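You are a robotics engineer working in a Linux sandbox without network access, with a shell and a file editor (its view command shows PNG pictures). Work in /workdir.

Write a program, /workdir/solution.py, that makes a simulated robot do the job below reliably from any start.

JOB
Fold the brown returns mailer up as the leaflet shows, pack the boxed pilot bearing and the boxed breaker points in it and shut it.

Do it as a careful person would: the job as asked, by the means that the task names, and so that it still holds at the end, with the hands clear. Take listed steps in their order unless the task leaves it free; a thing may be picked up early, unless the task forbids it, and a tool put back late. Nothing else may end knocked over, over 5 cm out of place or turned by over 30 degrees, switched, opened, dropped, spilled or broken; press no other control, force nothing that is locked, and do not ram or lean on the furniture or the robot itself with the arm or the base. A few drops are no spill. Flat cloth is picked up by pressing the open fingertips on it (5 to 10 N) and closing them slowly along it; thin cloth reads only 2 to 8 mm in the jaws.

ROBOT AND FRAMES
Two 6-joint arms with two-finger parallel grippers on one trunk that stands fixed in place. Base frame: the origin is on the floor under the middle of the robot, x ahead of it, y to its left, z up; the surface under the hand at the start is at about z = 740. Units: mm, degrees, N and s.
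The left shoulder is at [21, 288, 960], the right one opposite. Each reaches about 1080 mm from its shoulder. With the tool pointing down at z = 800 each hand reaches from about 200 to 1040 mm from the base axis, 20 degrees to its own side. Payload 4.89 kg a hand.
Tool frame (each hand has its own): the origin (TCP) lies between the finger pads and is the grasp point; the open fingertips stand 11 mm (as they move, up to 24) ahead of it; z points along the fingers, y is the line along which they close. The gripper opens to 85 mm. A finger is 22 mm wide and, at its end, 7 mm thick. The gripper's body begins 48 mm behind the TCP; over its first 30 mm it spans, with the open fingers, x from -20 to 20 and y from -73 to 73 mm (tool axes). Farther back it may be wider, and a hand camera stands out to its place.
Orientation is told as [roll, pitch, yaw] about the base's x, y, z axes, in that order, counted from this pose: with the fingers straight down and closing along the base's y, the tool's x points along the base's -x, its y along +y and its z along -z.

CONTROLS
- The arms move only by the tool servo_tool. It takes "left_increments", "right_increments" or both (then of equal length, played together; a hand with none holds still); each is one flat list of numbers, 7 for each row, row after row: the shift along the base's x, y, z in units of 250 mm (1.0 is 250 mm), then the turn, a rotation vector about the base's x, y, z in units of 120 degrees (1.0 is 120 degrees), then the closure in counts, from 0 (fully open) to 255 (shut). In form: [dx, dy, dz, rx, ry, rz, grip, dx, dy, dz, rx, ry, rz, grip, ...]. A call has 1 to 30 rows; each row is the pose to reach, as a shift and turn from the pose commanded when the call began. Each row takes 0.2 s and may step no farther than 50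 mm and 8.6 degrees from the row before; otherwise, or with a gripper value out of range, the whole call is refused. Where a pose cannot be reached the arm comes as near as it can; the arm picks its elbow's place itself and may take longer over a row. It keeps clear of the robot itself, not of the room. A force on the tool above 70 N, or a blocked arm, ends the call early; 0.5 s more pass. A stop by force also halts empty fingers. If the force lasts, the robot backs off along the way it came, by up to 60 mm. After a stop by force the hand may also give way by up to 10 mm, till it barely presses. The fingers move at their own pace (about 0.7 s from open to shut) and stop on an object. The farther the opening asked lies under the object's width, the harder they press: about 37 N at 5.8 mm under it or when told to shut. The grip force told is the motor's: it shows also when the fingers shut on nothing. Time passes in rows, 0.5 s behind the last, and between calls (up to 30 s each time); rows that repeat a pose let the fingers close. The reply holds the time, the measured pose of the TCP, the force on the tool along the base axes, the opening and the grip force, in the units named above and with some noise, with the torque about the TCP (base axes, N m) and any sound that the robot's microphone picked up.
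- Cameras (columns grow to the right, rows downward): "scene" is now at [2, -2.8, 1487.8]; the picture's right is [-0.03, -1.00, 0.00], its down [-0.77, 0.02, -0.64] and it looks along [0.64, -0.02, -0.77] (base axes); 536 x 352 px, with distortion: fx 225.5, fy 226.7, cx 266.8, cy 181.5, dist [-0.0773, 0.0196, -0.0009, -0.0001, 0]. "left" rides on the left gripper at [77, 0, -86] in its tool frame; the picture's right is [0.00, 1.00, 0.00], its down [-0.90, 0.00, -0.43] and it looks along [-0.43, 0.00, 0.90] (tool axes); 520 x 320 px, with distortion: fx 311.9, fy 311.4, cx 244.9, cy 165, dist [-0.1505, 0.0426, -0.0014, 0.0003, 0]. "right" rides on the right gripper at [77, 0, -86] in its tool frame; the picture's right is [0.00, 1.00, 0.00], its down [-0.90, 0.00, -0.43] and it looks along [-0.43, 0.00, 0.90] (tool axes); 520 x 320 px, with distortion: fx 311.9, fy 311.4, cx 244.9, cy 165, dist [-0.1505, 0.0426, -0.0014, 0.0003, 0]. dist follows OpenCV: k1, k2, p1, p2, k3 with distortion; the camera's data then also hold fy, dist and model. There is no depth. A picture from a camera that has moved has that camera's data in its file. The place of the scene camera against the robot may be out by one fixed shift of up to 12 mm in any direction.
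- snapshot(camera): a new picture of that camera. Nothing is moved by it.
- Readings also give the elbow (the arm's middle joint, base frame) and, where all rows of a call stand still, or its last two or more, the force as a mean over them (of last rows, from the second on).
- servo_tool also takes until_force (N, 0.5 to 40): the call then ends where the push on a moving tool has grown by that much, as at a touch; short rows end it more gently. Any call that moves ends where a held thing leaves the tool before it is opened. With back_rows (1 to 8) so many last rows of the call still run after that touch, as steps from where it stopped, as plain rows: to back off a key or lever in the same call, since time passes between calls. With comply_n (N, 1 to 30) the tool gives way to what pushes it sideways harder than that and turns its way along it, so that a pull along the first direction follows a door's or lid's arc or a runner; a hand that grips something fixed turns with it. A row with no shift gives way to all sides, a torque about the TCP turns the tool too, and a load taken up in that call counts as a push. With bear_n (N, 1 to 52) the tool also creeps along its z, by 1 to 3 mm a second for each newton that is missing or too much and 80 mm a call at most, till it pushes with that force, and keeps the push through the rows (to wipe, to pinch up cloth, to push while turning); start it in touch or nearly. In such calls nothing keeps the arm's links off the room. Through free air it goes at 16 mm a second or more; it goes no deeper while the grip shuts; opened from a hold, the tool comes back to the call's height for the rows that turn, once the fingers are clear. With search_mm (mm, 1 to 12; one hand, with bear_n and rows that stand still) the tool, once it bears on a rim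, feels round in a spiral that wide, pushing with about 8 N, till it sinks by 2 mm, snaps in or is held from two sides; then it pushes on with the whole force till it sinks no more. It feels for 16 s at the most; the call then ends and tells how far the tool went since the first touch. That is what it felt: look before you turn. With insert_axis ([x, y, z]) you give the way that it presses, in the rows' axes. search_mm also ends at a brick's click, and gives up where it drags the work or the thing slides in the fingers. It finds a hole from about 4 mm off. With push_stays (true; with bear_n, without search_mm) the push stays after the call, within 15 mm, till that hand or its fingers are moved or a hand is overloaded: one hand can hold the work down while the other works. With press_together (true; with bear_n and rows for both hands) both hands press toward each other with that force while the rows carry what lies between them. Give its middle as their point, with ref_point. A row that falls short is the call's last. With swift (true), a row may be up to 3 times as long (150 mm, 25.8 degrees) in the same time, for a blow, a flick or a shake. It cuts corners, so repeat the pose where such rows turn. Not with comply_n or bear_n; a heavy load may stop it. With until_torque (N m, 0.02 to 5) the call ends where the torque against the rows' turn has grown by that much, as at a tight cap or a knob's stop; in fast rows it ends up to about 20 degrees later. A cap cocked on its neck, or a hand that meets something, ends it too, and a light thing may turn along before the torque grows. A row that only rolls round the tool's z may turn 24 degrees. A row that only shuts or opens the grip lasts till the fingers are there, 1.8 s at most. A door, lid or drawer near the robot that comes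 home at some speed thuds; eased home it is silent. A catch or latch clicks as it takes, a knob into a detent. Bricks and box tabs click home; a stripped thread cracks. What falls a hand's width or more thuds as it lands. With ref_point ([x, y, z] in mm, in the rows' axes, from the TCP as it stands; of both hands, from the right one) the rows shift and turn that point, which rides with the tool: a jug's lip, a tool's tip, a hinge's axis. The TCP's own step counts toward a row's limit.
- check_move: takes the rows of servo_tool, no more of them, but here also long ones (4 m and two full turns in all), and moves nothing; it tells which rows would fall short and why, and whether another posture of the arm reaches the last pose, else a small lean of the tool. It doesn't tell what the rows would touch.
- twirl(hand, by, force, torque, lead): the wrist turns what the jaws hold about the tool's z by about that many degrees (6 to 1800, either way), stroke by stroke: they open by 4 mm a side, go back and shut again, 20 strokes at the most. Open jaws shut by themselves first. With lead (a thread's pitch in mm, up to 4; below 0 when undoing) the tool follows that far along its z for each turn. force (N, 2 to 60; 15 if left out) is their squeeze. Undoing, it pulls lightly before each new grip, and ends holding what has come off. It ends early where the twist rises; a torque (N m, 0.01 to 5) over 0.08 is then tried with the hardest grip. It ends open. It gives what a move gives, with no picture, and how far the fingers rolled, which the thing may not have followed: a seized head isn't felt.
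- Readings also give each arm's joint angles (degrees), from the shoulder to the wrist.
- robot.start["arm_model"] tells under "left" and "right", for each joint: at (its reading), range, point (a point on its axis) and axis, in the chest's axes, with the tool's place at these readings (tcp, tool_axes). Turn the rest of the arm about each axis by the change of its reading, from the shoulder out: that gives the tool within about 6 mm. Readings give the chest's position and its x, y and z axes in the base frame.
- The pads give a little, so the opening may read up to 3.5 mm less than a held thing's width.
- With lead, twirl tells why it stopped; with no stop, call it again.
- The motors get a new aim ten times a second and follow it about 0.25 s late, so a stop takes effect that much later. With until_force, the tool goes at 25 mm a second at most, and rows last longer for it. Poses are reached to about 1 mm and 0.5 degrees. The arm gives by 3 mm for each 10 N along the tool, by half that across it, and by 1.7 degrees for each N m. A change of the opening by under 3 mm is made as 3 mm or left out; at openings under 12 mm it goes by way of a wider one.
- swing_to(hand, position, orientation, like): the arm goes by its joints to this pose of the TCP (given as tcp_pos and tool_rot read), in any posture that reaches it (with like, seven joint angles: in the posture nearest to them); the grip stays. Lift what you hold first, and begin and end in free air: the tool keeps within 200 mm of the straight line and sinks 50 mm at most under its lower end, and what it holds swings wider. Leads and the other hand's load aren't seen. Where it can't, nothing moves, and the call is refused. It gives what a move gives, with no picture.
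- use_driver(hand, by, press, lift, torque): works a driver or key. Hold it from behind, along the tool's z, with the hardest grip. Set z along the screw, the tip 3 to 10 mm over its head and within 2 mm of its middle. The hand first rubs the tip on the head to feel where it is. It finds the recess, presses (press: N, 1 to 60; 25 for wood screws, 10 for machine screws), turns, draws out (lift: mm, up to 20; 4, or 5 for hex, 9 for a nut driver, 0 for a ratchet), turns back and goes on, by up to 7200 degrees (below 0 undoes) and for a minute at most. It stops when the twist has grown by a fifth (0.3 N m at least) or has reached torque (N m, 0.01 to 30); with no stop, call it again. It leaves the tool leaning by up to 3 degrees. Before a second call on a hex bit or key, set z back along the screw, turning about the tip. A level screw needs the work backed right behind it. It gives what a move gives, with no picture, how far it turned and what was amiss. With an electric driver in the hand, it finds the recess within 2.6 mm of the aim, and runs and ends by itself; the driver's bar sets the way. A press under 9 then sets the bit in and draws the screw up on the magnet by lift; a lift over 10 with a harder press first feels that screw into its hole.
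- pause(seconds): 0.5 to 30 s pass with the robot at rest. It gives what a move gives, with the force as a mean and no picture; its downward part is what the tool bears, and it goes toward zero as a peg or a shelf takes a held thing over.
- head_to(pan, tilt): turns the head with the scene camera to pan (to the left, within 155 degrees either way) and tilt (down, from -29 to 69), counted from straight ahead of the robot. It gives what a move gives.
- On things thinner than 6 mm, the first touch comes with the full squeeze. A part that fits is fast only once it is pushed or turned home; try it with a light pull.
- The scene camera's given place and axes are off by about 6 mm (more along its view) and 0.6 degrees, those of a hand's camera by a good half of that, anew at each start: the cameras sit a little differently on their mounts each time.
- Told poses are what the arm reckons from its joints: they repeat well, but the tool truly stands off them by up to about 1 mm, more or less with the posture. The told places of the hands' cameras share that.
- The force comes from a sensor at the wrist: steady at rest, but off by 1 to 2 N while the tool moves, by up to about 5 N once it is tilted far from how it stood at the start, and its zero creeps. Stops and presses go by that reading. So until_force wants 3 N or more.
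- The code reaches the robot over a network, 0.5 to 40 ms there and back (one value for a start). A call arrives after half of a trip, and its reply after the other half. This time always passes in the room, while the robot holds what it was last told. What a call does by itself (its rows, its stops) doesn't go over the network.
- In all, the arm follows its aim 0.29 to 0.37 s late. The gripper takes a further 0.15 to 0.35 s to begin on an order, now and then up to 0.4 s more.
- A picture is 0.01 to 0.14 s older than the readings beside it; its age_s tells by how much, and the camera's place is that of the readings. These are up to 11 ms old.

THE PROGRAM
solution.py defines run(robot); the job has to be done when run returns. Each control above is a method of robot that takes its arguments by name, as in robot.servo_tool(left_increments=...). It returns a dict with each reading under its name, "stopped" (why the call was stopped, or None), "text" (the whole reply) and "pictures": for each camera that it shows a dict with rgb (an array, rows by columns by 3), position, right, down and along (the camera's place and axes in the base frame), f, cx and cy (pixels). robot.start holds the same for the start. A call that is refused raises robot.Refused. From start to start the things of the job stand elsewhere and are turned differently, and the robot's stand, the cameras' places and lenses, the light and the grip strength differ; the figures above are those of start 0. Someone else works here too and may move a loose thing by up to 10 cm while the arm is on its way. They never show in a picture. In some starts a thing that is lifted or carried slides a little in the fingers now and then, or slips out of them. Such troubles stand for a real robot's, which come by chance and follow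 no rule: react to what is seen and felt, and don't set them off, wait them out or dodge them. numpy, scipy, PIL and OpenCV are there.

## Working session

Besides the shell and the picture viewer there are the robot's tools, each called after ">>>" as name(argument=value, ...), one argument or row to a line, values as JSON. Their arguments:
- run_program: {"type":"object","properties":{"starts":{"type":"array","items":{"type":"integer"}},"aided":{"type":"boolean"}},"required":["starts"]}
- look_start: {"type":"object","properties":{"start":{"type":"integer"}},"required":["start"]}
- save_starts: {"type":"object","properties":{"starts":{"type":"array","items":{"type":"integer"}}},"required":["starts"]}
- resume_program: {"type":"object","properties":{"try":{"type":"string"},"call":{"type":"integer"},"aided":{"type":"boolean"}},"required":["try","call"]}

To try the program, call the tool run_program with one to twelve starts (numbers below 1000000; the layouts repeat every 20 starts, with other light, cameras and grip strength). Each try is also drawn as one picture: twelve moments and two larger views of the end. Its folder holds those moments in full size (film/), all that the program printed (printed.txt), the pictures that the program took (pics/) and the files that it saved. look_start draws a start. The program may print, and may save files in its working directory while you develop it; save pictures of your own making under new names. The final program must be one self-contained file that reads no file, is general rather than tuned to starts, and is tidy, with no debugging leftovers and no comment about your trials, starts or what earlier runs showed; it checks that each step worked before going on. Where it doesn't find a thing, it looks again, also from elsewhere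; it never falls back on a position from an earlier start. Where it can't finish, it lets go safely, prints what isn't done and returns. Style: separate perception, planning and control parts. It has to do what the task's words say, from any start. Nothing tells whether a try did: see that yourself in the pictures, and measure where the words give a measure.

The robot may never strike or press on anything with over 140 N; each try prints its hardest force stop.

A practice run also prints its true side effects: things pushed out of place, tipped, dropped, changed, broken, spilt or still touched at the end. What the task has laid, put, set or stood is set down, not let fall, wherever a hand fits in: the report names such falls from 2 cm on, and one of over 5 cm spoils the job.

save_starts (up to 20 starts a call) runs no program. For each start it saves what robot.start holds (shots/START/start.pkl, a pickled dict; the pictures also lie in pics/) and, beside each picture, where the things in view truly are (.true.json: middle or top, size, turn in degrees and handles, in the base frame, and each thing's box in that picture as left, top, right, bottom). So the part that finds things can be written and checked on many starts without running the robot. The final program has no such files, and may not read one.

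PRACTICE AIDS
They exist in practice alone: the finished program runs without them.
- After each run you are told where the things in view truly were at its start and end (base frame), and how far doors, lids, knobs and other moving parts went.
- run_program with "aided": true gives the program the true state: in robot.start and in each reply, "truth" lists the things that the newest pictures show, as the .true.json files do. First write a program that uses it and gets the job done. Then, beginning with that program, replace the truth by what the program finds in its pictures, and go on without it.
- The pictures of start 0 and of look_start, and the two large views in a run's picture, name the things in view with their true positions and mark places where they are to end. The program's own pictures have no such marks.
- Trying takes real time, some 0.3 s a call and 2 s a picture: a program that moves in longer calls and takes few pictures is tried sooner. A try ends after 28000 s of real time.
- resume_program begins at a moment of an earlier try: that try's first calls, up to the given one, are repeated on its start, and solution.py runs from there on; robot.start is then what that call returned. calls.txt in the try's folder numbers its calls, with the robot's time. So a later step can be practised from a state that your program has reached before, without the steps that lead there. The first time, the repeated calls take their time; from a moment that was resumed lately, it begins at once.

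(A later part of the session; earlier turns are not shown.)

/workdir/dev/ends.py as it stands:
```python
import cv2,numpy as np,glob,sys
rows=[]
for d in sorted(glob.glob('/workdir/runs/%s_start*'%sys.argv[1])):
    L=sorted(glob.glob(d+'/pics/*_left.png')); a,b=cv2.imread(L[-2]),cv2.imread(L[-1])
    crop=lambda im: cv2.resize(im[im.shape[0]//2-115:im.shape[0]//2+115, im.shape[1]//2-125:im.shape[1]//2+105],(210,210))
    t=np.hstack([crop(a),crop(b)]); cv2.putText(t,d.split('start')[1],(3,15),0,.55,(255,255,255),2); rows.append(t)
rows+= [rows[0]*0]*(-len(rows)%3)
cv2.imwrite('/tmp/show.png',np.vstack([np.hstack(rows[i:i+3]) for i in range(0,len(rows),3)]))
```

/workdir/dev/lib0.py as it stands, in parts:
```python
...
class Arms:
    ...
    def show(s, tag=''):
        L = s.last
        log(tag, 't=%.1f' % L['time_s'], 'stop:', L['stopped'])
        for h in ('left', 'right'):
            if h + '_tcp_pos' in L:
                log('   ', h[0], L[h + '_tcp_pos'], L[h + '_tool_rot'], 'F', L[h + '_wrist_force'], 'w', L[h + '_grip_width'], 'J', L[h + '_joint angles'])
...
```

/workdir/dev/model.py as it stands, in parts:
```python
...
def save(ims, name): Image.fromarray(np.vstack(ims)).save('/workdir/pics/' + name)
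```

```bash
cd /workdir; sed -n 420,1120p solution.py
```

```text
# --------------------------------------------------------------------------------------
# The mailer's outline in pictures
# --------------------------------------------------------------------------------------


def rim_samples(outline, spacing=6.0):
    """Points along a counter-clockwise outline, and their outward normals."""
    points, normals = [], []
    for a, b in zip(outline, np.roll(outline, -1, axis=0)):
        count = int(np.linalg.norm(b - a) / spacing + 0.5)
        points += [(*(a + (b - a) * (k + 0.5) / count), 0) for k in range(count)]
        normals += [unit(vec(b[1] - a[1], a[0] - b[0], 0)) for _ in range(count)]
    return np.array(points), np.array(normals)


RIMS = {name: rim_samples(panel.outline) for name, panel in PANELS.items()}


def rims(mailer):
    """The rim points of all panels with the normals of the rim and of the face there."""
    parts = []
    for name, (points, normals) in RIMS.items():
        panel = mailer.panel(name)
        parts.append((panel.place(points), normals @ panel.axes.T, np.tile(panel.axes[:, 2], (len(points), 1))))
    return [np.vstack(column) for column in zip(*parts)]


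def silhouette(mailer, picture):
    return picture.cover([mailer.panel(name).place(slab) for name, slab in SLABS.items()])


def coverage(mailer, pictures):
    """How much more card than table the mailer would cover, in square millimetres."""
    total = 0.0
    for picture in pictures:
        scale = np.linalg.norm(mailer.frame.origin - picture.frame.origin) / picture.focal[0]
        total += picture.kind[silhouette(mailer, picture)].sum(dtype=int) * scale**2
    return total


class Outline:
    """Those rim points of the mailer that form its outline in one picture."""

    def __init__(self, mailer, picture):
        points, normals, faces = rims(mailer)
        sight = picture.frame.origin - points
        corner = -np.sign((sight * normals).sum(1) * (sight * faces).sum(1))[:, None]
        points = points + corner * faces * CARD / 2
        pixels = picture.project(points)
        across = (picture.project(points + np.cross(faces, normals)) - pixels)[:, ::-1] * [1, -1]
        across *= np.sign(((picture.project(points + normals + corner * faces) - pixels) * across).sum(1))[:, None]
        across /= np.maximum(np.linalg.norm(across, axis=1, keepdims=True), 1e-9)
        depth = picture.frame.local(points)[:, 2]
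        self.index = np.flatnonzero(~sample(silhouette(mailer, picture), pixels + 2.5 * across, True) & (depth > 40))
        self.picture, self.corner = picture, corner[self.index]
        self.points, self.pixels, self.across = points[self.index], pixels[self.index], across[self.index]
        self.scale = picture.focal[0] / depth[self.index]

    def pair(self, reach):
        """Give each point its nearest edge, weighted down where that lies over `reach` millimetres off."""
        points, normals = self.picture.edges
        self.goal, self.weight = self.pixels, np.zeros(len(self.pixels))
        if len(points) and len(self.pixels):
            _, nearest = KDTree(np.hstack([points, 10 * normals])).query(np.hstack([self.pixels, 10 * self.across]))
            self.goal = points[nearest]
            gap = (np.linalg.norm(self.goal - self.pixels, axis=1) - 0.4) / np.maximum(reach * self.scale, 0.8)
            alike = (normals[nearest] * self.across).sum(1) > 0.8
            self.weight = alike * np.clip(1 - (gap / 2) ** 2, 0, 1)
        return self

    def errors(self, points, faces, bloom):
        pixels = self.picture.project(points[self.index] + self.corner * faces[self.index] * CARD / 2)
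        return self.weight * (((pixels - self.goal) * self.across).sum(1) + bloom)

    def votes(self):
        """How many points lie on an edge, and how many have table within or card beyond them."""
        reach = (2.5 + 2.5 * self.scale)[:, None] * self.across
        within, beyond = (sample(self.picture.kind, self.pixels + side * reach) for side in (-1, 1))
        wrong = (within < 0) | (beyond > 0)
        right = self.pair(1.5).weight > 0.3
        return right.sum(), (wrong & ~right).sum()


def fit_mailer(guess, pictures, creases=(), cameras=()):
    """Move the mailer, the named creases and the named cameras till the outlines lie on the edges."""
    mounts = pictures[0].mounts
    spread = np.concatenate(
        [vec(30, 30, 15), np.full(len(creases), 12.0), np.full(len(pictures), 0.3), *[MOUNT_SPREAD[c] for c in cameras]]
    )

    def apply(values):
        pose, bends, blooms, errors = np.split(values * spread, np.cumsum([3, len(creases), len(pictures)]))
        mounts.update(zip(cameras, errors.reshape(-1, 6)))
        frame = Frame.flat(*guess.frame.origin + vec(*pose[:2], 0), guess.frame.yaw + pose[2])
        return Mailer(frame, guess.angles).folded({c: guess.angle(c) + b for c, b in zip(creases, bends)}), blooms

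    def errors(values, outlines):
        mailer, blooms = apply(values)
        points, _, faces = rims(mailer)
        return np.concatenate([values] + [o.errors(points, faces, bloom) for o, bloom in zip(outlines, blooms)])

    values = np.concatenate([np.zeros(len(spread) - 6 * len(cameras)), *[mounts[c] for c in cameras]]) / spread
    for reach in (14, 10, 7, 5, 3.5, 2.5, 1.5, 1.5):
        outlines = [Outline(apply(values)[0], picture).pair(reach) for picture in pictures]
        now = errors(values, outlines)
        slopes = np.column_stack([errors(values + d, outlines) - now for d in 0.01 * np.eye(len(values))]) / 0.01
        values = values - np.linalg.lstsq(slopes, now, rcond=None)[0]
    return apply(values)[0]


def calibrate(by_scene, pictures, scene):
    """Settle the camera mounts on the flat mailer, which the scene camera alone places at `by_scene`."""
    by_hands = fit_mailer(search_mailer(by_scene, pictures, 72.0, 0.0), pictures)
    scene.mounts["scene"][:3] += (by_hands.frame.origin - by_scene.frame.origin) @ scene.told.axes
    return fit_mailer(by_hands, [*pictures, scene], cameras=CAMERAS)


def agreement(mailer, pictures):
    """The share of the visible outline that the pictures bear out; 0 if little of it is seen."""
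    right, wrong = np.sum([Outline(mailer, picture).votes() for picture in pictures], axis=0)
    return right / (right + wrong) if right >= 25 else 0.0


def clearly_better(mailer, rival, pictures):
    return coverage(mailer, pictures) > coverage(rival, pictures) + 400


def best_shape(mailer, shapes, pictures):
    """The mailer with whichever of these sets of crease angles covers most card, if that is clearly more."""
    best = max(map(mailer.folded, shapes), key=lambda option: coverage(option, pictures))
    return best if clearly_better(best, mailer, pictures) else mailer


def fit_creases(guess, pictures, creases):
    """As `fit_mailer`, but a crease goes far from the guess only where the pictures clearly show that."""
    found = fit_mailer(guess, pictures, creases)

    def borne_out(name):
        near = abs(found.angle(name) - guess.angle(name)) < 10
        return near or clearly_better(found, found.folded({name: guess.angle(name)}), pictures)

    kept = [name for name in creases if borne_out(name)]
    return found if len(kept) == len(creases) else fit_mailer(guess, pictures, kept)


def search_mailer(guess, pictures, shift, swing):
    """The best place for the mailer's shape within `shift` millimetres and `swing` degrees of the guess."""
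    steps = np.arange(-shift, shift + 1, 12.0)
    offsets = np.stack(np.meshgrid(steps, steps, [0.0]), -1).reshape(-1, 1, 3)
    turns = np.arange(-swing, swing + 1, 6.0)
    scores = np.zeros((len(turns), len(offsets)))
    for row, angle in zip(scores, turns):
        mailer = Mailer(Frame.flat(*guess.frame.origin, guess.frame.yaw + angle), guess.angles)
        for picture in pictures:
            outline = Outline(mailer, picture)
            points, outward = outline.points[::3], outline.across[::3] @ picture.frame.axes[:, :2].T
            for side in (-1, 1):
                row -= side * sample(picture.kind, picture.project(points + side * 11 * outward + offsets)).sum(1)
    best_turn, best_offset = np.unravel_index(scores.argmax(), scores.shape)
    frame = Frame.flat(*guess.frame.origin + offsets[best_offset, 0], guess.frame.yaw + turns[best_turn])
    return Mailer(frame, guess.angles)


def locate_mailer(guess, pictures, creases=(), shapes=(), shift=132.0, swing=48.0):
    """The mailer where the pictures show it, near the guess or farther off; None if they do not.

    `creases` may have sprung a little, and `shapes` are other shapes that it may have.
    """

    def settle(start):
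        found = fit_creases(start, pictures, creases)
        return fit_creases(best_shape(found, shapes, pictures), pictures, creases) if shapes else found

    near = settle(guess)
    share = agreement(near, pictures)
    if share < 0.8:
        far = settle(search_mailer(guess, pictures, shift, swing))
        if agreement(far, pictures) > share + 0.05:
            near, share = far, agreement(far, pictures)
    return near if share > 0.55 else None


# --------------------------------------------------------------------------------------
# The boxed parts and the table
# --------------------------------------------------------------------------------------

COMPASS = np.array([(cosd(a), sind(a)) for a in range(0, 360, 10)]).T


def fit_part(part, hull, picture, level):
    """The resting pose of the part that best fills the hull of pixels, and the misfit in millimetres."""
    seen = (hull @ COMPASS).max(0) + 0.3
    middle = picture.on_level(hull.mean(0), level + 10)
    scale = np.linalg.norm(middle - picture.frame.origin) / picture.focal[0]

    def errors(values, size):
        box = Box(Frame.flat(*values[:2], level + size[2] / 2, values[2]), size)
        return scale * ((picture.project(box.corners) @ COMPASS).max(0) - seen + values[3])

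    fits, limit = [], vec(np.inf, np.inf, np.inf, 1.5)
    for penalty, size in zip((0.0, 0.3, 0.3), part.stances):
        for yaw in (0, 45, 90, 135):
            start = vec(*middle[:2], yaw, 0)
            fit = least_squares(errors, start, bounds=(-limit, limit), loss="soft_l1", args=(size,), max_nfev=25)
            box = Box(Frame.flat(*fit.x[:2], level + size[2] / 2, fit.x[2]), size)
            fits.append((np.abs(fit.fun).mean() + penalty * max(scale, 1.0), box))
    misfit, box = min(fits, key=lambda fit: fit[0])
    return box, misfit / max(scale, 1.0)


def find_part(part, picture, mailer):
    """The part as it lies on the table or on the mailer's flaps, or None if the picture does not show it."""
    carton = ndimage.binary_dilation(silhouette(mailer, picture), iterations=2)
    mask = tinged = coloured = picture.colours[part.colour] & ~picture.hidden
    # The print cuts a box's colour into pieces, up to some 6 mm apart.
    bridge = max(1, round(3.0 * picture.focal[0] / (picture.frame.origin[2] - TABLE)))
    if part.colour == "yellow":
        # A shaded wall beside the yellow box takes on its colour, and in glare the box is nearly as pale as the card.
        level, tinged = picture.smooth[..., 0], picture.yellowish
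        coloured = coloured & (~carton | (level > max(50, 0.3 * level[coloured & carton].max(initial=0))))
        pale = (picture.kind > 0) & ~carton & (tinged | (level > GLARE))
        mask = ndimage.binary_opening(coloured | pale, iterations=1)
        mask &= ~ndimage.binary_fill_holes(ndimage.binary_dilation(picture.colours["blue"], iterations=bridge + 1))
    count, labels = cv2.connectedComponents(ndimage.binary_dilation(mask, iterations=bridge).astype(np.uint8))
    found = []
    for label in np.flatnonzero(np.bincount(labels[mask], minlength=count) > 30):
        hull = cv2.convexHull(np.argwhere(mask & (labels == label))[:, ::-1].astype(np.int32))[:, 0]
        place = picture.on_level(hull.mean(0), TABLE + 10)
        area = cv2.contourArea(hull) * (np.linalg.norm(place - picture.frame.origin) / picture.focal[0]) ** 2
        inside = cv2.fillConvexPoly(np.zeros(mask.shape, np.uint8), hull, 1) > 0
        ring = ndimage.binary_dilation(inside, iterations=6) & ~ndimage.binary_dilation(inside, iterations=3)
        if 500 < area < 6500 and tinged[inside].mean() > 0.05 and ((picture.kind < 0) | carton)[ring].mean() > 0.55:
            box, misfit = fit_part(part, hull.astype(float), picture, TABLE)
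            if misfit < 2.0:
                found.append((misfit - coloured[inside].mean(), box))
    return min(found, key=lambda entry: entry[0])[1] if found else None


def map_table(picture, mailer):
    """The free table top, taking the mailer and small loose things for free."""
    free = (picture.kind < 0) | ndimage.binary_dilation(silhouette(mailer, picture), iterations=3)
    free = ndimage.binary_fill_holes(ndimage.binary_closing(free, iterations=2))
    cells, bare = sample(free, picture.project(GRID), False), sample(picture.kind, picture.project(GRID)) < 0
    x, y = GRID[:, 0, 0], GRID[0, :, 1]
    front = np.median(x[ndimage.binary_opening(bare).argmax(0)][np.abs(y) < 400])
    cells &= (x >= front)[:, None]
    blocked = ~cells & (x > front + 200)[:, None]
    back = np.percentile(np.where(blocked.any(0), x[blocked.argmax(0)], x[-1])[np.abs(y) < 130], 10)
    return Table(front, back, ndimage.distance_transform_edt(np.pad(cells, 1))[1:-1, 1:-1] * CELL)


class Eyes:
    """The three cameras, with the errors of their mounts and the tint in which each sees the table."""

    def __init__(self, robot, hands):
        self.robot, self.hands, self.table = robot, hands, None
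        self.mounts = {camera: np.zeros(6) for camera in CAMERAS}
        first = {camera: Picture(camera, robot.start["pictures"][camera], self.mounts) for camera in CAMERAS}
        scene, ahead = first["scene"], GRID[(np.abs(GRID[..., 0] - 660) < 130) & (np.abs(GRID[..., 1]) < 500)]
        bare = GRID[sample(scene.sort(scene.tint_at(ahead)).kind, scene.project(GRID)) < 0]
        self.table_tints = {camera: picture.tint_at(bare) for camera, picture in first.items()}

    def take(self, *cameras):
        pictures = []
        for camera in cameras:
            data = self.robot.snapshot(camera=camera)["pictures"][camera]
            picture = Picture(camera, data, self.mounts).sort(self.table_tints[camera])
            if camera in SIDES:
                picture.hide_fingers(self.hands.measured(camera))
            if self.table:
                picture.keep_to(self.table)
            pictures.append(picture)
        return pictures


# ======================================================================================
# Planning: tool paths from the mailer's geometry
# ======================================================================================

SHUT = 0.0
PAD_HALF = 11.0
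PAD_THICK = 7.0
LIFT_OPENING = 60.0
ITEM_TIP_HEIGHT = 5.5
CAMERA_PLACE = vec(77, 0, -86)
CAMERA_TILT = 25.5
FRONT_CORNER, REAR_CORNER = 125.0, 62.0


def view_pose(target, out, tilt, distance):
    """The open hand with its camera `distance` from the target, `tilt` off the vertical toward `out`."""
< truncated lines 292-372 >
...ch]


def grip_pose(panel, point, slant, opening, camera_side):
    """Jaws astride a panel with the fingertips at `point` of it (once they are shut).

    The fingers come from the panel's free edge, slanted toward its +y by `slant`;
    the camera lies on the side of the panel's y that `camera_side` (+1 or -1) gives.
    """
    outward = panel.axes @ vec(cosd(slant), sind(slant), 0)
    across = panel.axes @ vec(-sind(slant), cosd(slant), 0)
    axes = tool_axes(-outward, camera_side * across)
    return tip_pose(panel.at(*point, 0), axes, SHUT).opened(opening)


def edge_pose(mailer, name, point, angle, camera_side):
    """The far pad of the open jaws against the edge of a flap that is raised by `angle`."""
    outward, along, up = mailer.folded({name: 0.0}).panel(name).axes.T
    lean = 4.0 + 0.5 * angle
    axes = tool_axes(-up * cosd(lean) - outward * sind(lean), camera_side * along)
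    far = np.sign(axes[:, 1] @ outward) * LIFT_OPENING / 2
    return tip_pose(mailer.folded({name: angle}).panel(name).at(*point, -CARD / 2), axes, LIFT_OPENING, y=far)


@dataclass(frozen=True)
class EdgeLift:
    """Raising a flat flap by the friction of one pad, which bites on its edge at `spot`."""

    outward: np.ndarray
    spot: np.ndarray
    beside: Pose
    bite: Pose
    lift: list
    release: list

    def corrected(self, poses, deeper, swing):
        """These poses for a bite that is so much deeper, and swung about the upright through the spot."""
        rotation, spot = turn(EZ, swing), self.spot - deeper * self.outward
        return [Pose(spot + rotation @ (p.position - self.spot), rotation @ p.axes, p.opening) for p in poses]


def edge_lift(mailer, name, length, along, camera_side, top, bite):
    """The fingertip comes along the table, bearing on it lightly so as not to ride up over the edge."""

    def pose(radius, angle):
        return edge_pose(mailer, name, (radius, along), angle, camera_side)

    rest, flat = rest_angle(top), mailer.folded({name: 0.0}).panel(name)
    return EdgeLift(
        outward=flat.axes[:, 0],
        spot=flat.at(length - bite, along, -CARD / 2),
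        beside=pose(length + 9, 0).moved(-2.5 * EZ),
        bite=pose(length - bite, 0).moved(-2.0 * EZ),
        lift=[pose(length - bite, angle) for angle in sweep(0, top, 5)],
        release=[pose(length - bite * ramp(a, rest, top), a) for a in sweep(top, rest, 8)] + [pose(length + 8, rest)],
    )


def pin_pose(mailer, hand, point):
    """Open fingers on the flat card, one behind the other, the hand leaning to its own side."""
    away = SIDES[hand] * mailer.frame.axes[:, 1]
    axes = tool_axes(-EZ * cosd(22) - away * sind(22), away)
    return tip_pose(mailer.frame.at(*point, CARD), axes, 85.0, x=PAD_HALF)


def front_grip(mailer, hand, angle, opening=SHUT, slant=25.0):
    s = SIDES[hand]
    return grip_pose(mailer.folded({"front": angle}).panel("front"), (36, -s * 32), -s * slant, opening, -s)


def back_ear_grip(mailer, hand, wall, ear, opening=SHUT):
    s = SIDES[hand]
    panel = mailer.folded({"back": wall, hand + " back ear": ear}).panel(hand + " back ear")
    return grip_pose(panel, (22, -s * 32), -s * 52, opening, s)


def overfold_grip(mailer, hand, wall):
    """The ear grip while the back wall is folded past upright; near the floor the ear bends backward."""
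    bend = np.interp(wall, (135, 143.5, 148.5, 155, 160, 170), (0, 13, 24, 34, 41, 56))
    return back_ear_grip(mailer, hand, wall, -bend)


def side_axes(mailer, side, lean, swing=0.0):
    """The hand leaning out to one side and swung toward the lid, its camera toward the front."""
    forward, left, up = mailer.frame.axes.T
    away = SIDES[side] * left * cosd(swing) + forward * sind(swing)
    return tool_axes(-up * cosd(lean) - away * sind(lean), -forward)


def touch_pose(point, normal, axes):
    """The shut fingertips, in line with `point`, just touching a face that looks along `normal`."""
    reach = PAD_HALF * abs(axes[:, 0] @ normal) + PAD_THICK * abs(axes[:, 1] @ normal)
    return tip_pose(point + reach * normal, axes, SHUT)


def ear_pose(mailer, side, wall, angle):
    """The shut fingertips low on the outer face of an ear that is folded by `angle`."""
    end = 1 if wall == "back" else -1
    name = f"{side} {wall} ear"
    panel = mailer.folded({name: angle}).panel(name)
    point = panel.at(32, -SIDES[side] * end * 12, -CARD / 2)
    point[2] = max(point[2], mailer.frame.origin[2] + 15)
    lean = np.interp(angle, (40, 130), (55, 40))
    swing = np.interp(angle, (-40, 30, 140), (30, 5, -30) if wall == "back" else (-30, -5, 20))
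    return touch_pose(point, -panel.axes[:, 2], side_axes(mailer, side, lean, swing))


def ear_push(mailer, side, wall):
    """Poses that come down behind an ear, fold it nearly flat and leave it."""
    push = [ear_pose(mailer, side, wall, a) for a in np.linspace(-48 if wall == "back" else -20, 172, 18)]
    leave = [ear_pose(mailer, side, wall, a) for a in np.linspace(150, 62, 5)]
    return [push[0].backed(60)] + push, leave + [leave[-1].backed(60)]


def wall_nudge(mailer, side):
    """Poses that set the back wall upright from behind."""
    axes = side_axes(mailer, side, 60, 30)

    def pose(angle):
        panel = mailer.folded({"back": angle}).panel("back")
        return touch_pose(panel.at(42, SIDES[side] * 68, -CARD / 2), -panel.axes[:, 2], axes)

    return [pose(55).backed(70), pose(55), pose(97), pose(75), pose(75).backed(70)]


def side_pose(mailer, side, y, z, lean, opening=SHUT):
    """The tip of the inner finger at (y, z) from a side wall's crease; the jaws close across that wall."""
    s = SIDES[side]
    axes = side_axes(mailer, side, lean)
    return tip_pose(mailer.frame.at(-5, s * (HALF_WIDTH + y), z), axes, opening, y=-s * opening / 2)


def tipped(mailer, side, angle):
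    """The mailer rolled about the far edge of its floor, so that `side` comes off the table."""
    frame, s = mailer.frame, SIDES[side]
    edge, roll = frame.at(0, -s * HALF_WIDTH, 0), turn(frame.axes[:, 0], s * angle)
    return Mailer(Frame(edge + roll @ (frame.origin - edge), roll @ frame.axes), mailer.angles)


@dataclass(frozen=True)
class SideRoll:
    """Raising a side flap, rolling it over the ears and squeezing it into a double wall.

    A flat flap takes the paths from `beside` to `spread`; for one that is curled already, `gather` does instead.
    """

    beside: list
    under: list
    start: list
    over: list
    spread: list
    gather: list
    astride: list
    squeeze: list
    leave: list


def side_roll(mailer, side):
    def pose(y, z, lean=0.0, opening=SHUT):
        return side_pose(mailer, side, y, z, lean, opening)

    def raising(angle):
        lean = np.interp(angle, (20, 90), (50, 25))
        return pose(112 * cosd(angle) + 8 * sind(angle), 1.5 + 112 * sind(angle) - 8 * cosd(angle), lean)

    def bending(angle):
        lean = np.interp(angle, (0, 75), (25, 0))
        return pose(-3 - 38 * sind(angle) + 8 * cosd(angle), 64.5 + 38 * cosd(angle) + 8 * sind(angle), lean)

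    gather = [(120, 150, 60, 85), (75, 110, 60, 85), (5, 110, 60, 85), (-42, 118, 55, 85), (-45, 85, 35, 64)]
    spread = [(-36, 80, 0, w) for w in (*sweep(0, 66, 8), 66, 66)] + [(-36, 76, 10, 66), (-36, 70, 20, 60)]
    astride = [(-36, 66, 20, 50), (-36, 50, 12, 44), (-34, 32, 0, 38), (-25.5, 32, 0, 28), (-25.5, 13, 0, 28)]
    return SideRoll(
        beside=[pose(170, 80, 50), pose(150, 9, 50)],
        under=[pose(112, 9, 50)],
        start=[raising(25)],
        over=[raising(a) for a in sweep(25, 90, 7)] + [bending(a) for a in sweep(0, 75, 10)],
        spread=[pose(*values) for values in spread],
        gather=[pose(*values) for values in gather],
        astride=[pose(*values) for values in astride],
        squeeze=[pose(2.0 - w, 13, 0, w) for w in (24, 20, 16, 12)] + [pose(-8.4, 13, 0, 10).opened(SHUT)],
        leave=[pose(-15.4, 13, 0, 24)] * 3 + [pose(-15.4, 84, 0, 24)],
    )


def rim_pose(mailer, side, along):
    """The shut fingertips on top of a double wall."""
    return side_pose(mailer, side, -WALL_TOP / 2, WALL + CARD, 0).moved(along * mailer.frame.axes[:, 0])


def side_grip(mailer, hand, opening=SHUT):
    """Jaws astride the hand's own double wall, leaning to the front, clear of the wing."""
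    forward, _, up = mailer.frame.axes.T
    axes = tool_axes(-up * cosd(25) + forward * sind(25), -forward)
    return tip_pose(mailer.frame.at(-14, SIDES[hand] * (HALF_WIDTH - WALL_TOP / 2), 43), axes, 10.0).opened(opening)


def tuck_grip(mailer, hand, lid, tuck, opening=SHUT):
    """Jaws on the tuck flap, from its free edge."""
    return grip_pose(mailer.folded({"lid": lid, "tuck": tuck}).panel("tuck"), (24, 0), 0, opening, SIDES[hand])


def wing_pose(mailer, side, angle):
    """The shut fingertips on the outer face of a wing that is folded by `angle`."""
    name = side + " wing"
    panel = mailer.folded({name: angle}).panel(name)
    swing = np.interp(angle, (-30, 30, 130), (25, 0, -26))
    return touch_pose(panel.at(38, -SIDES[side] * 58, -CARD / 2), -panel.axes[:, 2], side_axes(mailer, side, 58, swing))


def wing_push(mailer, side, top=180.0):
    """Poses that come in behind a wing, fold it flat onto the lid and leave it."""
    push = [wing_pose(mailer, side, a) for a in np.linspace(-25, top, 18)]
    leave = [wing_pose(mailer, side, a) for a in np.linspace(160, 66, 5)]
    return [push[0].backed(50)] + push, leave + [leave[-1].backed(50)]


def ridge_pose(mailer, hand, lid, tuck, lean, opening, reach=None):
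    """Open jaws over the ridge between lid and tuck flap, leaning to the front by `lean`.

    The rear fingertip lies on the lid, `reach` from the ridge, or else where the other one meets the flap.
    """
    forward, left, up = mailer.frame.axes.T
    axes = tool_axes(-up * cosd(lean) + forward * sind(lean), SIDES[hand] * left)
    rear, front = lid - lean, lean + 180.0 - lid - tuck
    if reach is None:
        across = opening - CARD / 2 * (1 / cosd(rear) + 1 / cosd(front))
        reach = across / (sind(rear) / cosd(rear) + sind(front) / cosd(front)) / cosd(rear)
    panel = mailer.folded({"back": 90.0, "lid": lid}).panel("lid")
    spot = panel.at(LID - reach, -SIDES[hand] * 30, -CARD / 2)
    return tip_pose(spot, axes, opening, y=np.sign(axes[:, 1] @ forward) * opening / 2)


def rim_pin(mailer, hand):
    """The shut fingertips on the outer edge of the hand's own double wall, leaning out of the lid's way."""
    s = SIDES[hand]
    _, left, up = mailer.frame.axes.T
    axes = tool_axes(-up * cosd(28) - s * left * sind(28), s * left)
    return tip_pose(mailer.frame.at(-10, s * (HALF_WIDTH + CARD / 2), WALL + CARD), axes, SHUT, x=-4.0)


def lid_catch(mailer, hand):
    """Poses that begin behind the lid and push it forward, and those that then close in on its ridge."""
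    start = min(mailer.angle("lid") - 12, 20)
    push = [ridge_pose(mailer, hand, lid, 58, -30, 85, reach=25) for lid in np.linspace(start, 32, 3)]
    return push, [ridge_pose(mailer, hand, *values) for values in ((34, 58, -22, 70), (39, 80, -10, 62))]


def lid_steer(mailer, hand, extra):
    """Poses that pinch the tuck flap in, by `extra` degrees more than it needs, while it passes the rim."""
    course = [(44, 102, 4, 55), (49, 116, 13, 47), (54, 118, 18, 43), (59, 118, 22, 40), (65, 114, 26, 36)]
    return [ridge_pose(mailer, hand, lid, tuck + extra, lean, width - extra / 3) for lid, tuck, lean, width in course]


def lid_home(mailer, hand):
    """Poses that let the tuck flap go and press the lid down."""
    course = [(70, 100, 24), (80, 95, 12), (88, 90, 5), (93, 90, 5), (96, 90, 5)]
    return [ridge_pose(mailer, hand, *values, opening=60, reach=28) for values in course]


# --------------------------------------------------------------------------------------
# Poses on the parts
# --------------------------------------------------------------------------------------


def part_grip(box, hand):
    """Open jaws astride a part's width, the camera as nearly toward the robot as its shape allows."""
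    length, width, _ = box.size
    best = 180 - SIDES[hand] * 15
    heading = best + wrap(box.frame.yaw - best, 90 if length == width else 180)
    axes = tool_axes(-EZ, vec(cosd(heading), sind(heading), 0))
    return tip_pose(vec(*box.frame.origin[:2], TABLE + ITEM_TIP_HEIGHT), axes, width).opened(min(width + 30, 85.0))


def cramped(mailer, box):
    """Whether a part lies so near the raised walls or the lid that the open hand cannot come down over it."""
    corners = np.vstack([mailer.panel(name).place(slab) for name, slab in SLABS.items()])
    raised = corners[corners[:, 2] > TABLE + 45]
    return (np.linalg.norm((raised - box.frame.origin)[:, :2], axis=1) < 105).any()


def part_drag(mailer, box, hand):
    """The shut fingertips on a part, leaning away from the box, and the shift that takes it to the hand's side."""
    s, (x, y, _) = SIDES[hand], mailer.frame.local(box.frame.origin)
    out = mailer.frame.axes @ unit(vec(min(x + HALF_DEPTH, 0), s * max(s * y - HALF_WIDTH, 1), 0))
    top = tip_pose(box.frame.at(0, 0, box.size[2] / 2), tool_axes(-EZ * cosd(25) - out * sind(25), out), SHUT, x=8)
    return top, (s * 240 - y) * mailer.frame.axes[:, 1]


def part_rest(mailer, side, width):
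    """A held part on its lower edge in the half of the box across from `side`, to which the hand leans."""
    s = SIDES[side]
    offset, tilt = np.interp(width, (36, 52), (42, 32)), np.interp(width, (36, 52), (20, 16))
    edge = mailer.frame.at(0, -s * (offset - width / 2), CARD)
    return tip_pose(edge, side_axes(mailer, side, tilt), width, y=s * width / 2).backed(ITEM_TIP_HEIGHT).opened(SHUT)


def stowing_shift(mailer, box, alone=False):
    """The shift that takes a part in the box clear of the lid's flaps and, if it is `alone`, into one half."""
    x, y, _ = mailer.frame.local(box.corners).T
    side = np.sign(y.mean())
    far = (side * y).max()
    along = -28 - x.min() if x.min() < -39 else 0.0
    across = 62 - far if far > 71 or (alone and far < 46) else 0.0
    return mailer.frame.axes @ vec(along, side * across, 0)


def part_top(mailer, box):
    """The shut fingertips on a part in the box, the hand leaning clear of the lid."""
    forward, _, up = mailer.frame.axes.T
    lean = np.interp(mailer.frame.local(box.frame.origin)[0], (-20, 20), (0, 14))
    axes = tool_axes(-up * cosd(lean) + forward * sind(lean), -forward)
    return tip_pose(box.frame.at(0, 0, box.size[2] / 2 + CARD), axes, SHUT)


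# ======================================================================================
# Control: the two hands
# ======================================================================================


class Trouble(Exception):
    """A step did not go as planned."""


def expect(condition, complaint):
    if not condition:
        raise Trouble(complaint)


def rotation_between(a, b):
```

```bash
cd /workdir; python3 dev/ends.py 103; cmp solution.py dev/final_101.py && echo same; grep -nE "open\(|truth|pickle|np\.load|imwrite|# dev|TODO" solution.py; python3 - <<'E'
import re
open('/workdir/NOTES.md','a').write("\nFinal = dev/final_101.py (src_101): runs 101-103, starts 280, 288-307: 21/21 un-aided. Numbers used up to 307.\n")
E
```

```text
same
```

View /tmp/show.png

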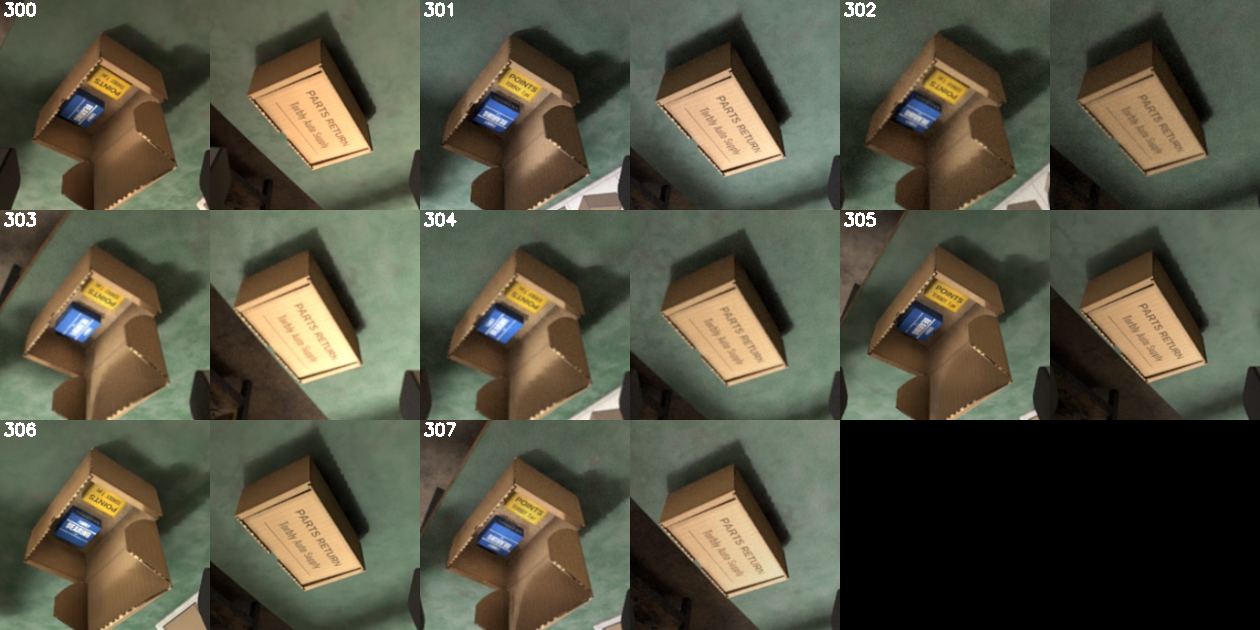

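```bash
cd /workdir; python3 dev/ends.py 101; python3 - <<'E'
from PIL import Image
a=Image.open('/tmp/show.png').convert('RGB').crop((0,0,420,210))
f=[Image.open(f'runs/{r}/film.png').convert('RGB').crop((0,0,1280,400)) for r in ('102_start294','103_start300')]
o=Image.new('RGB',(1280,1010)); o.paste(a,(0,0)); o.paste(f[0],(0,210)); o.paste(f[1],(0,610)); o.save('/tmp/last.png')
E
cat runs/10[123]_*/printed.txt | sort | uniq -c
```

```text
      2 Could not make room: the part slipped out
      1 Could not pack the boxed breaker points: the part slipped out
      1 Could not pack the boxed pilot bearing: the part slipped out
     21 The mailer is folded, packed and shut.
```

View /tmp/last.png

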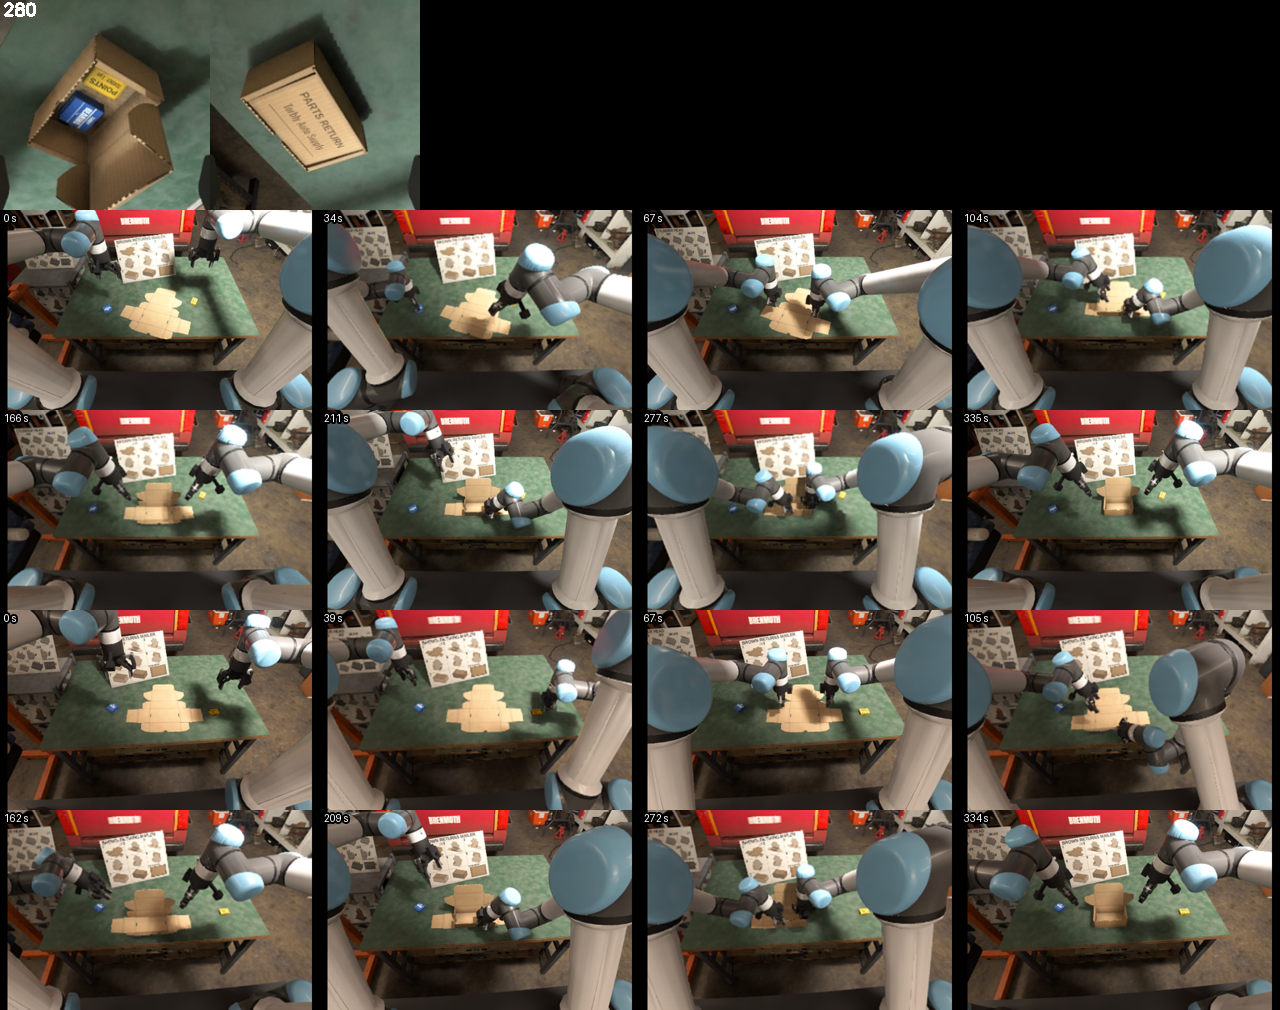

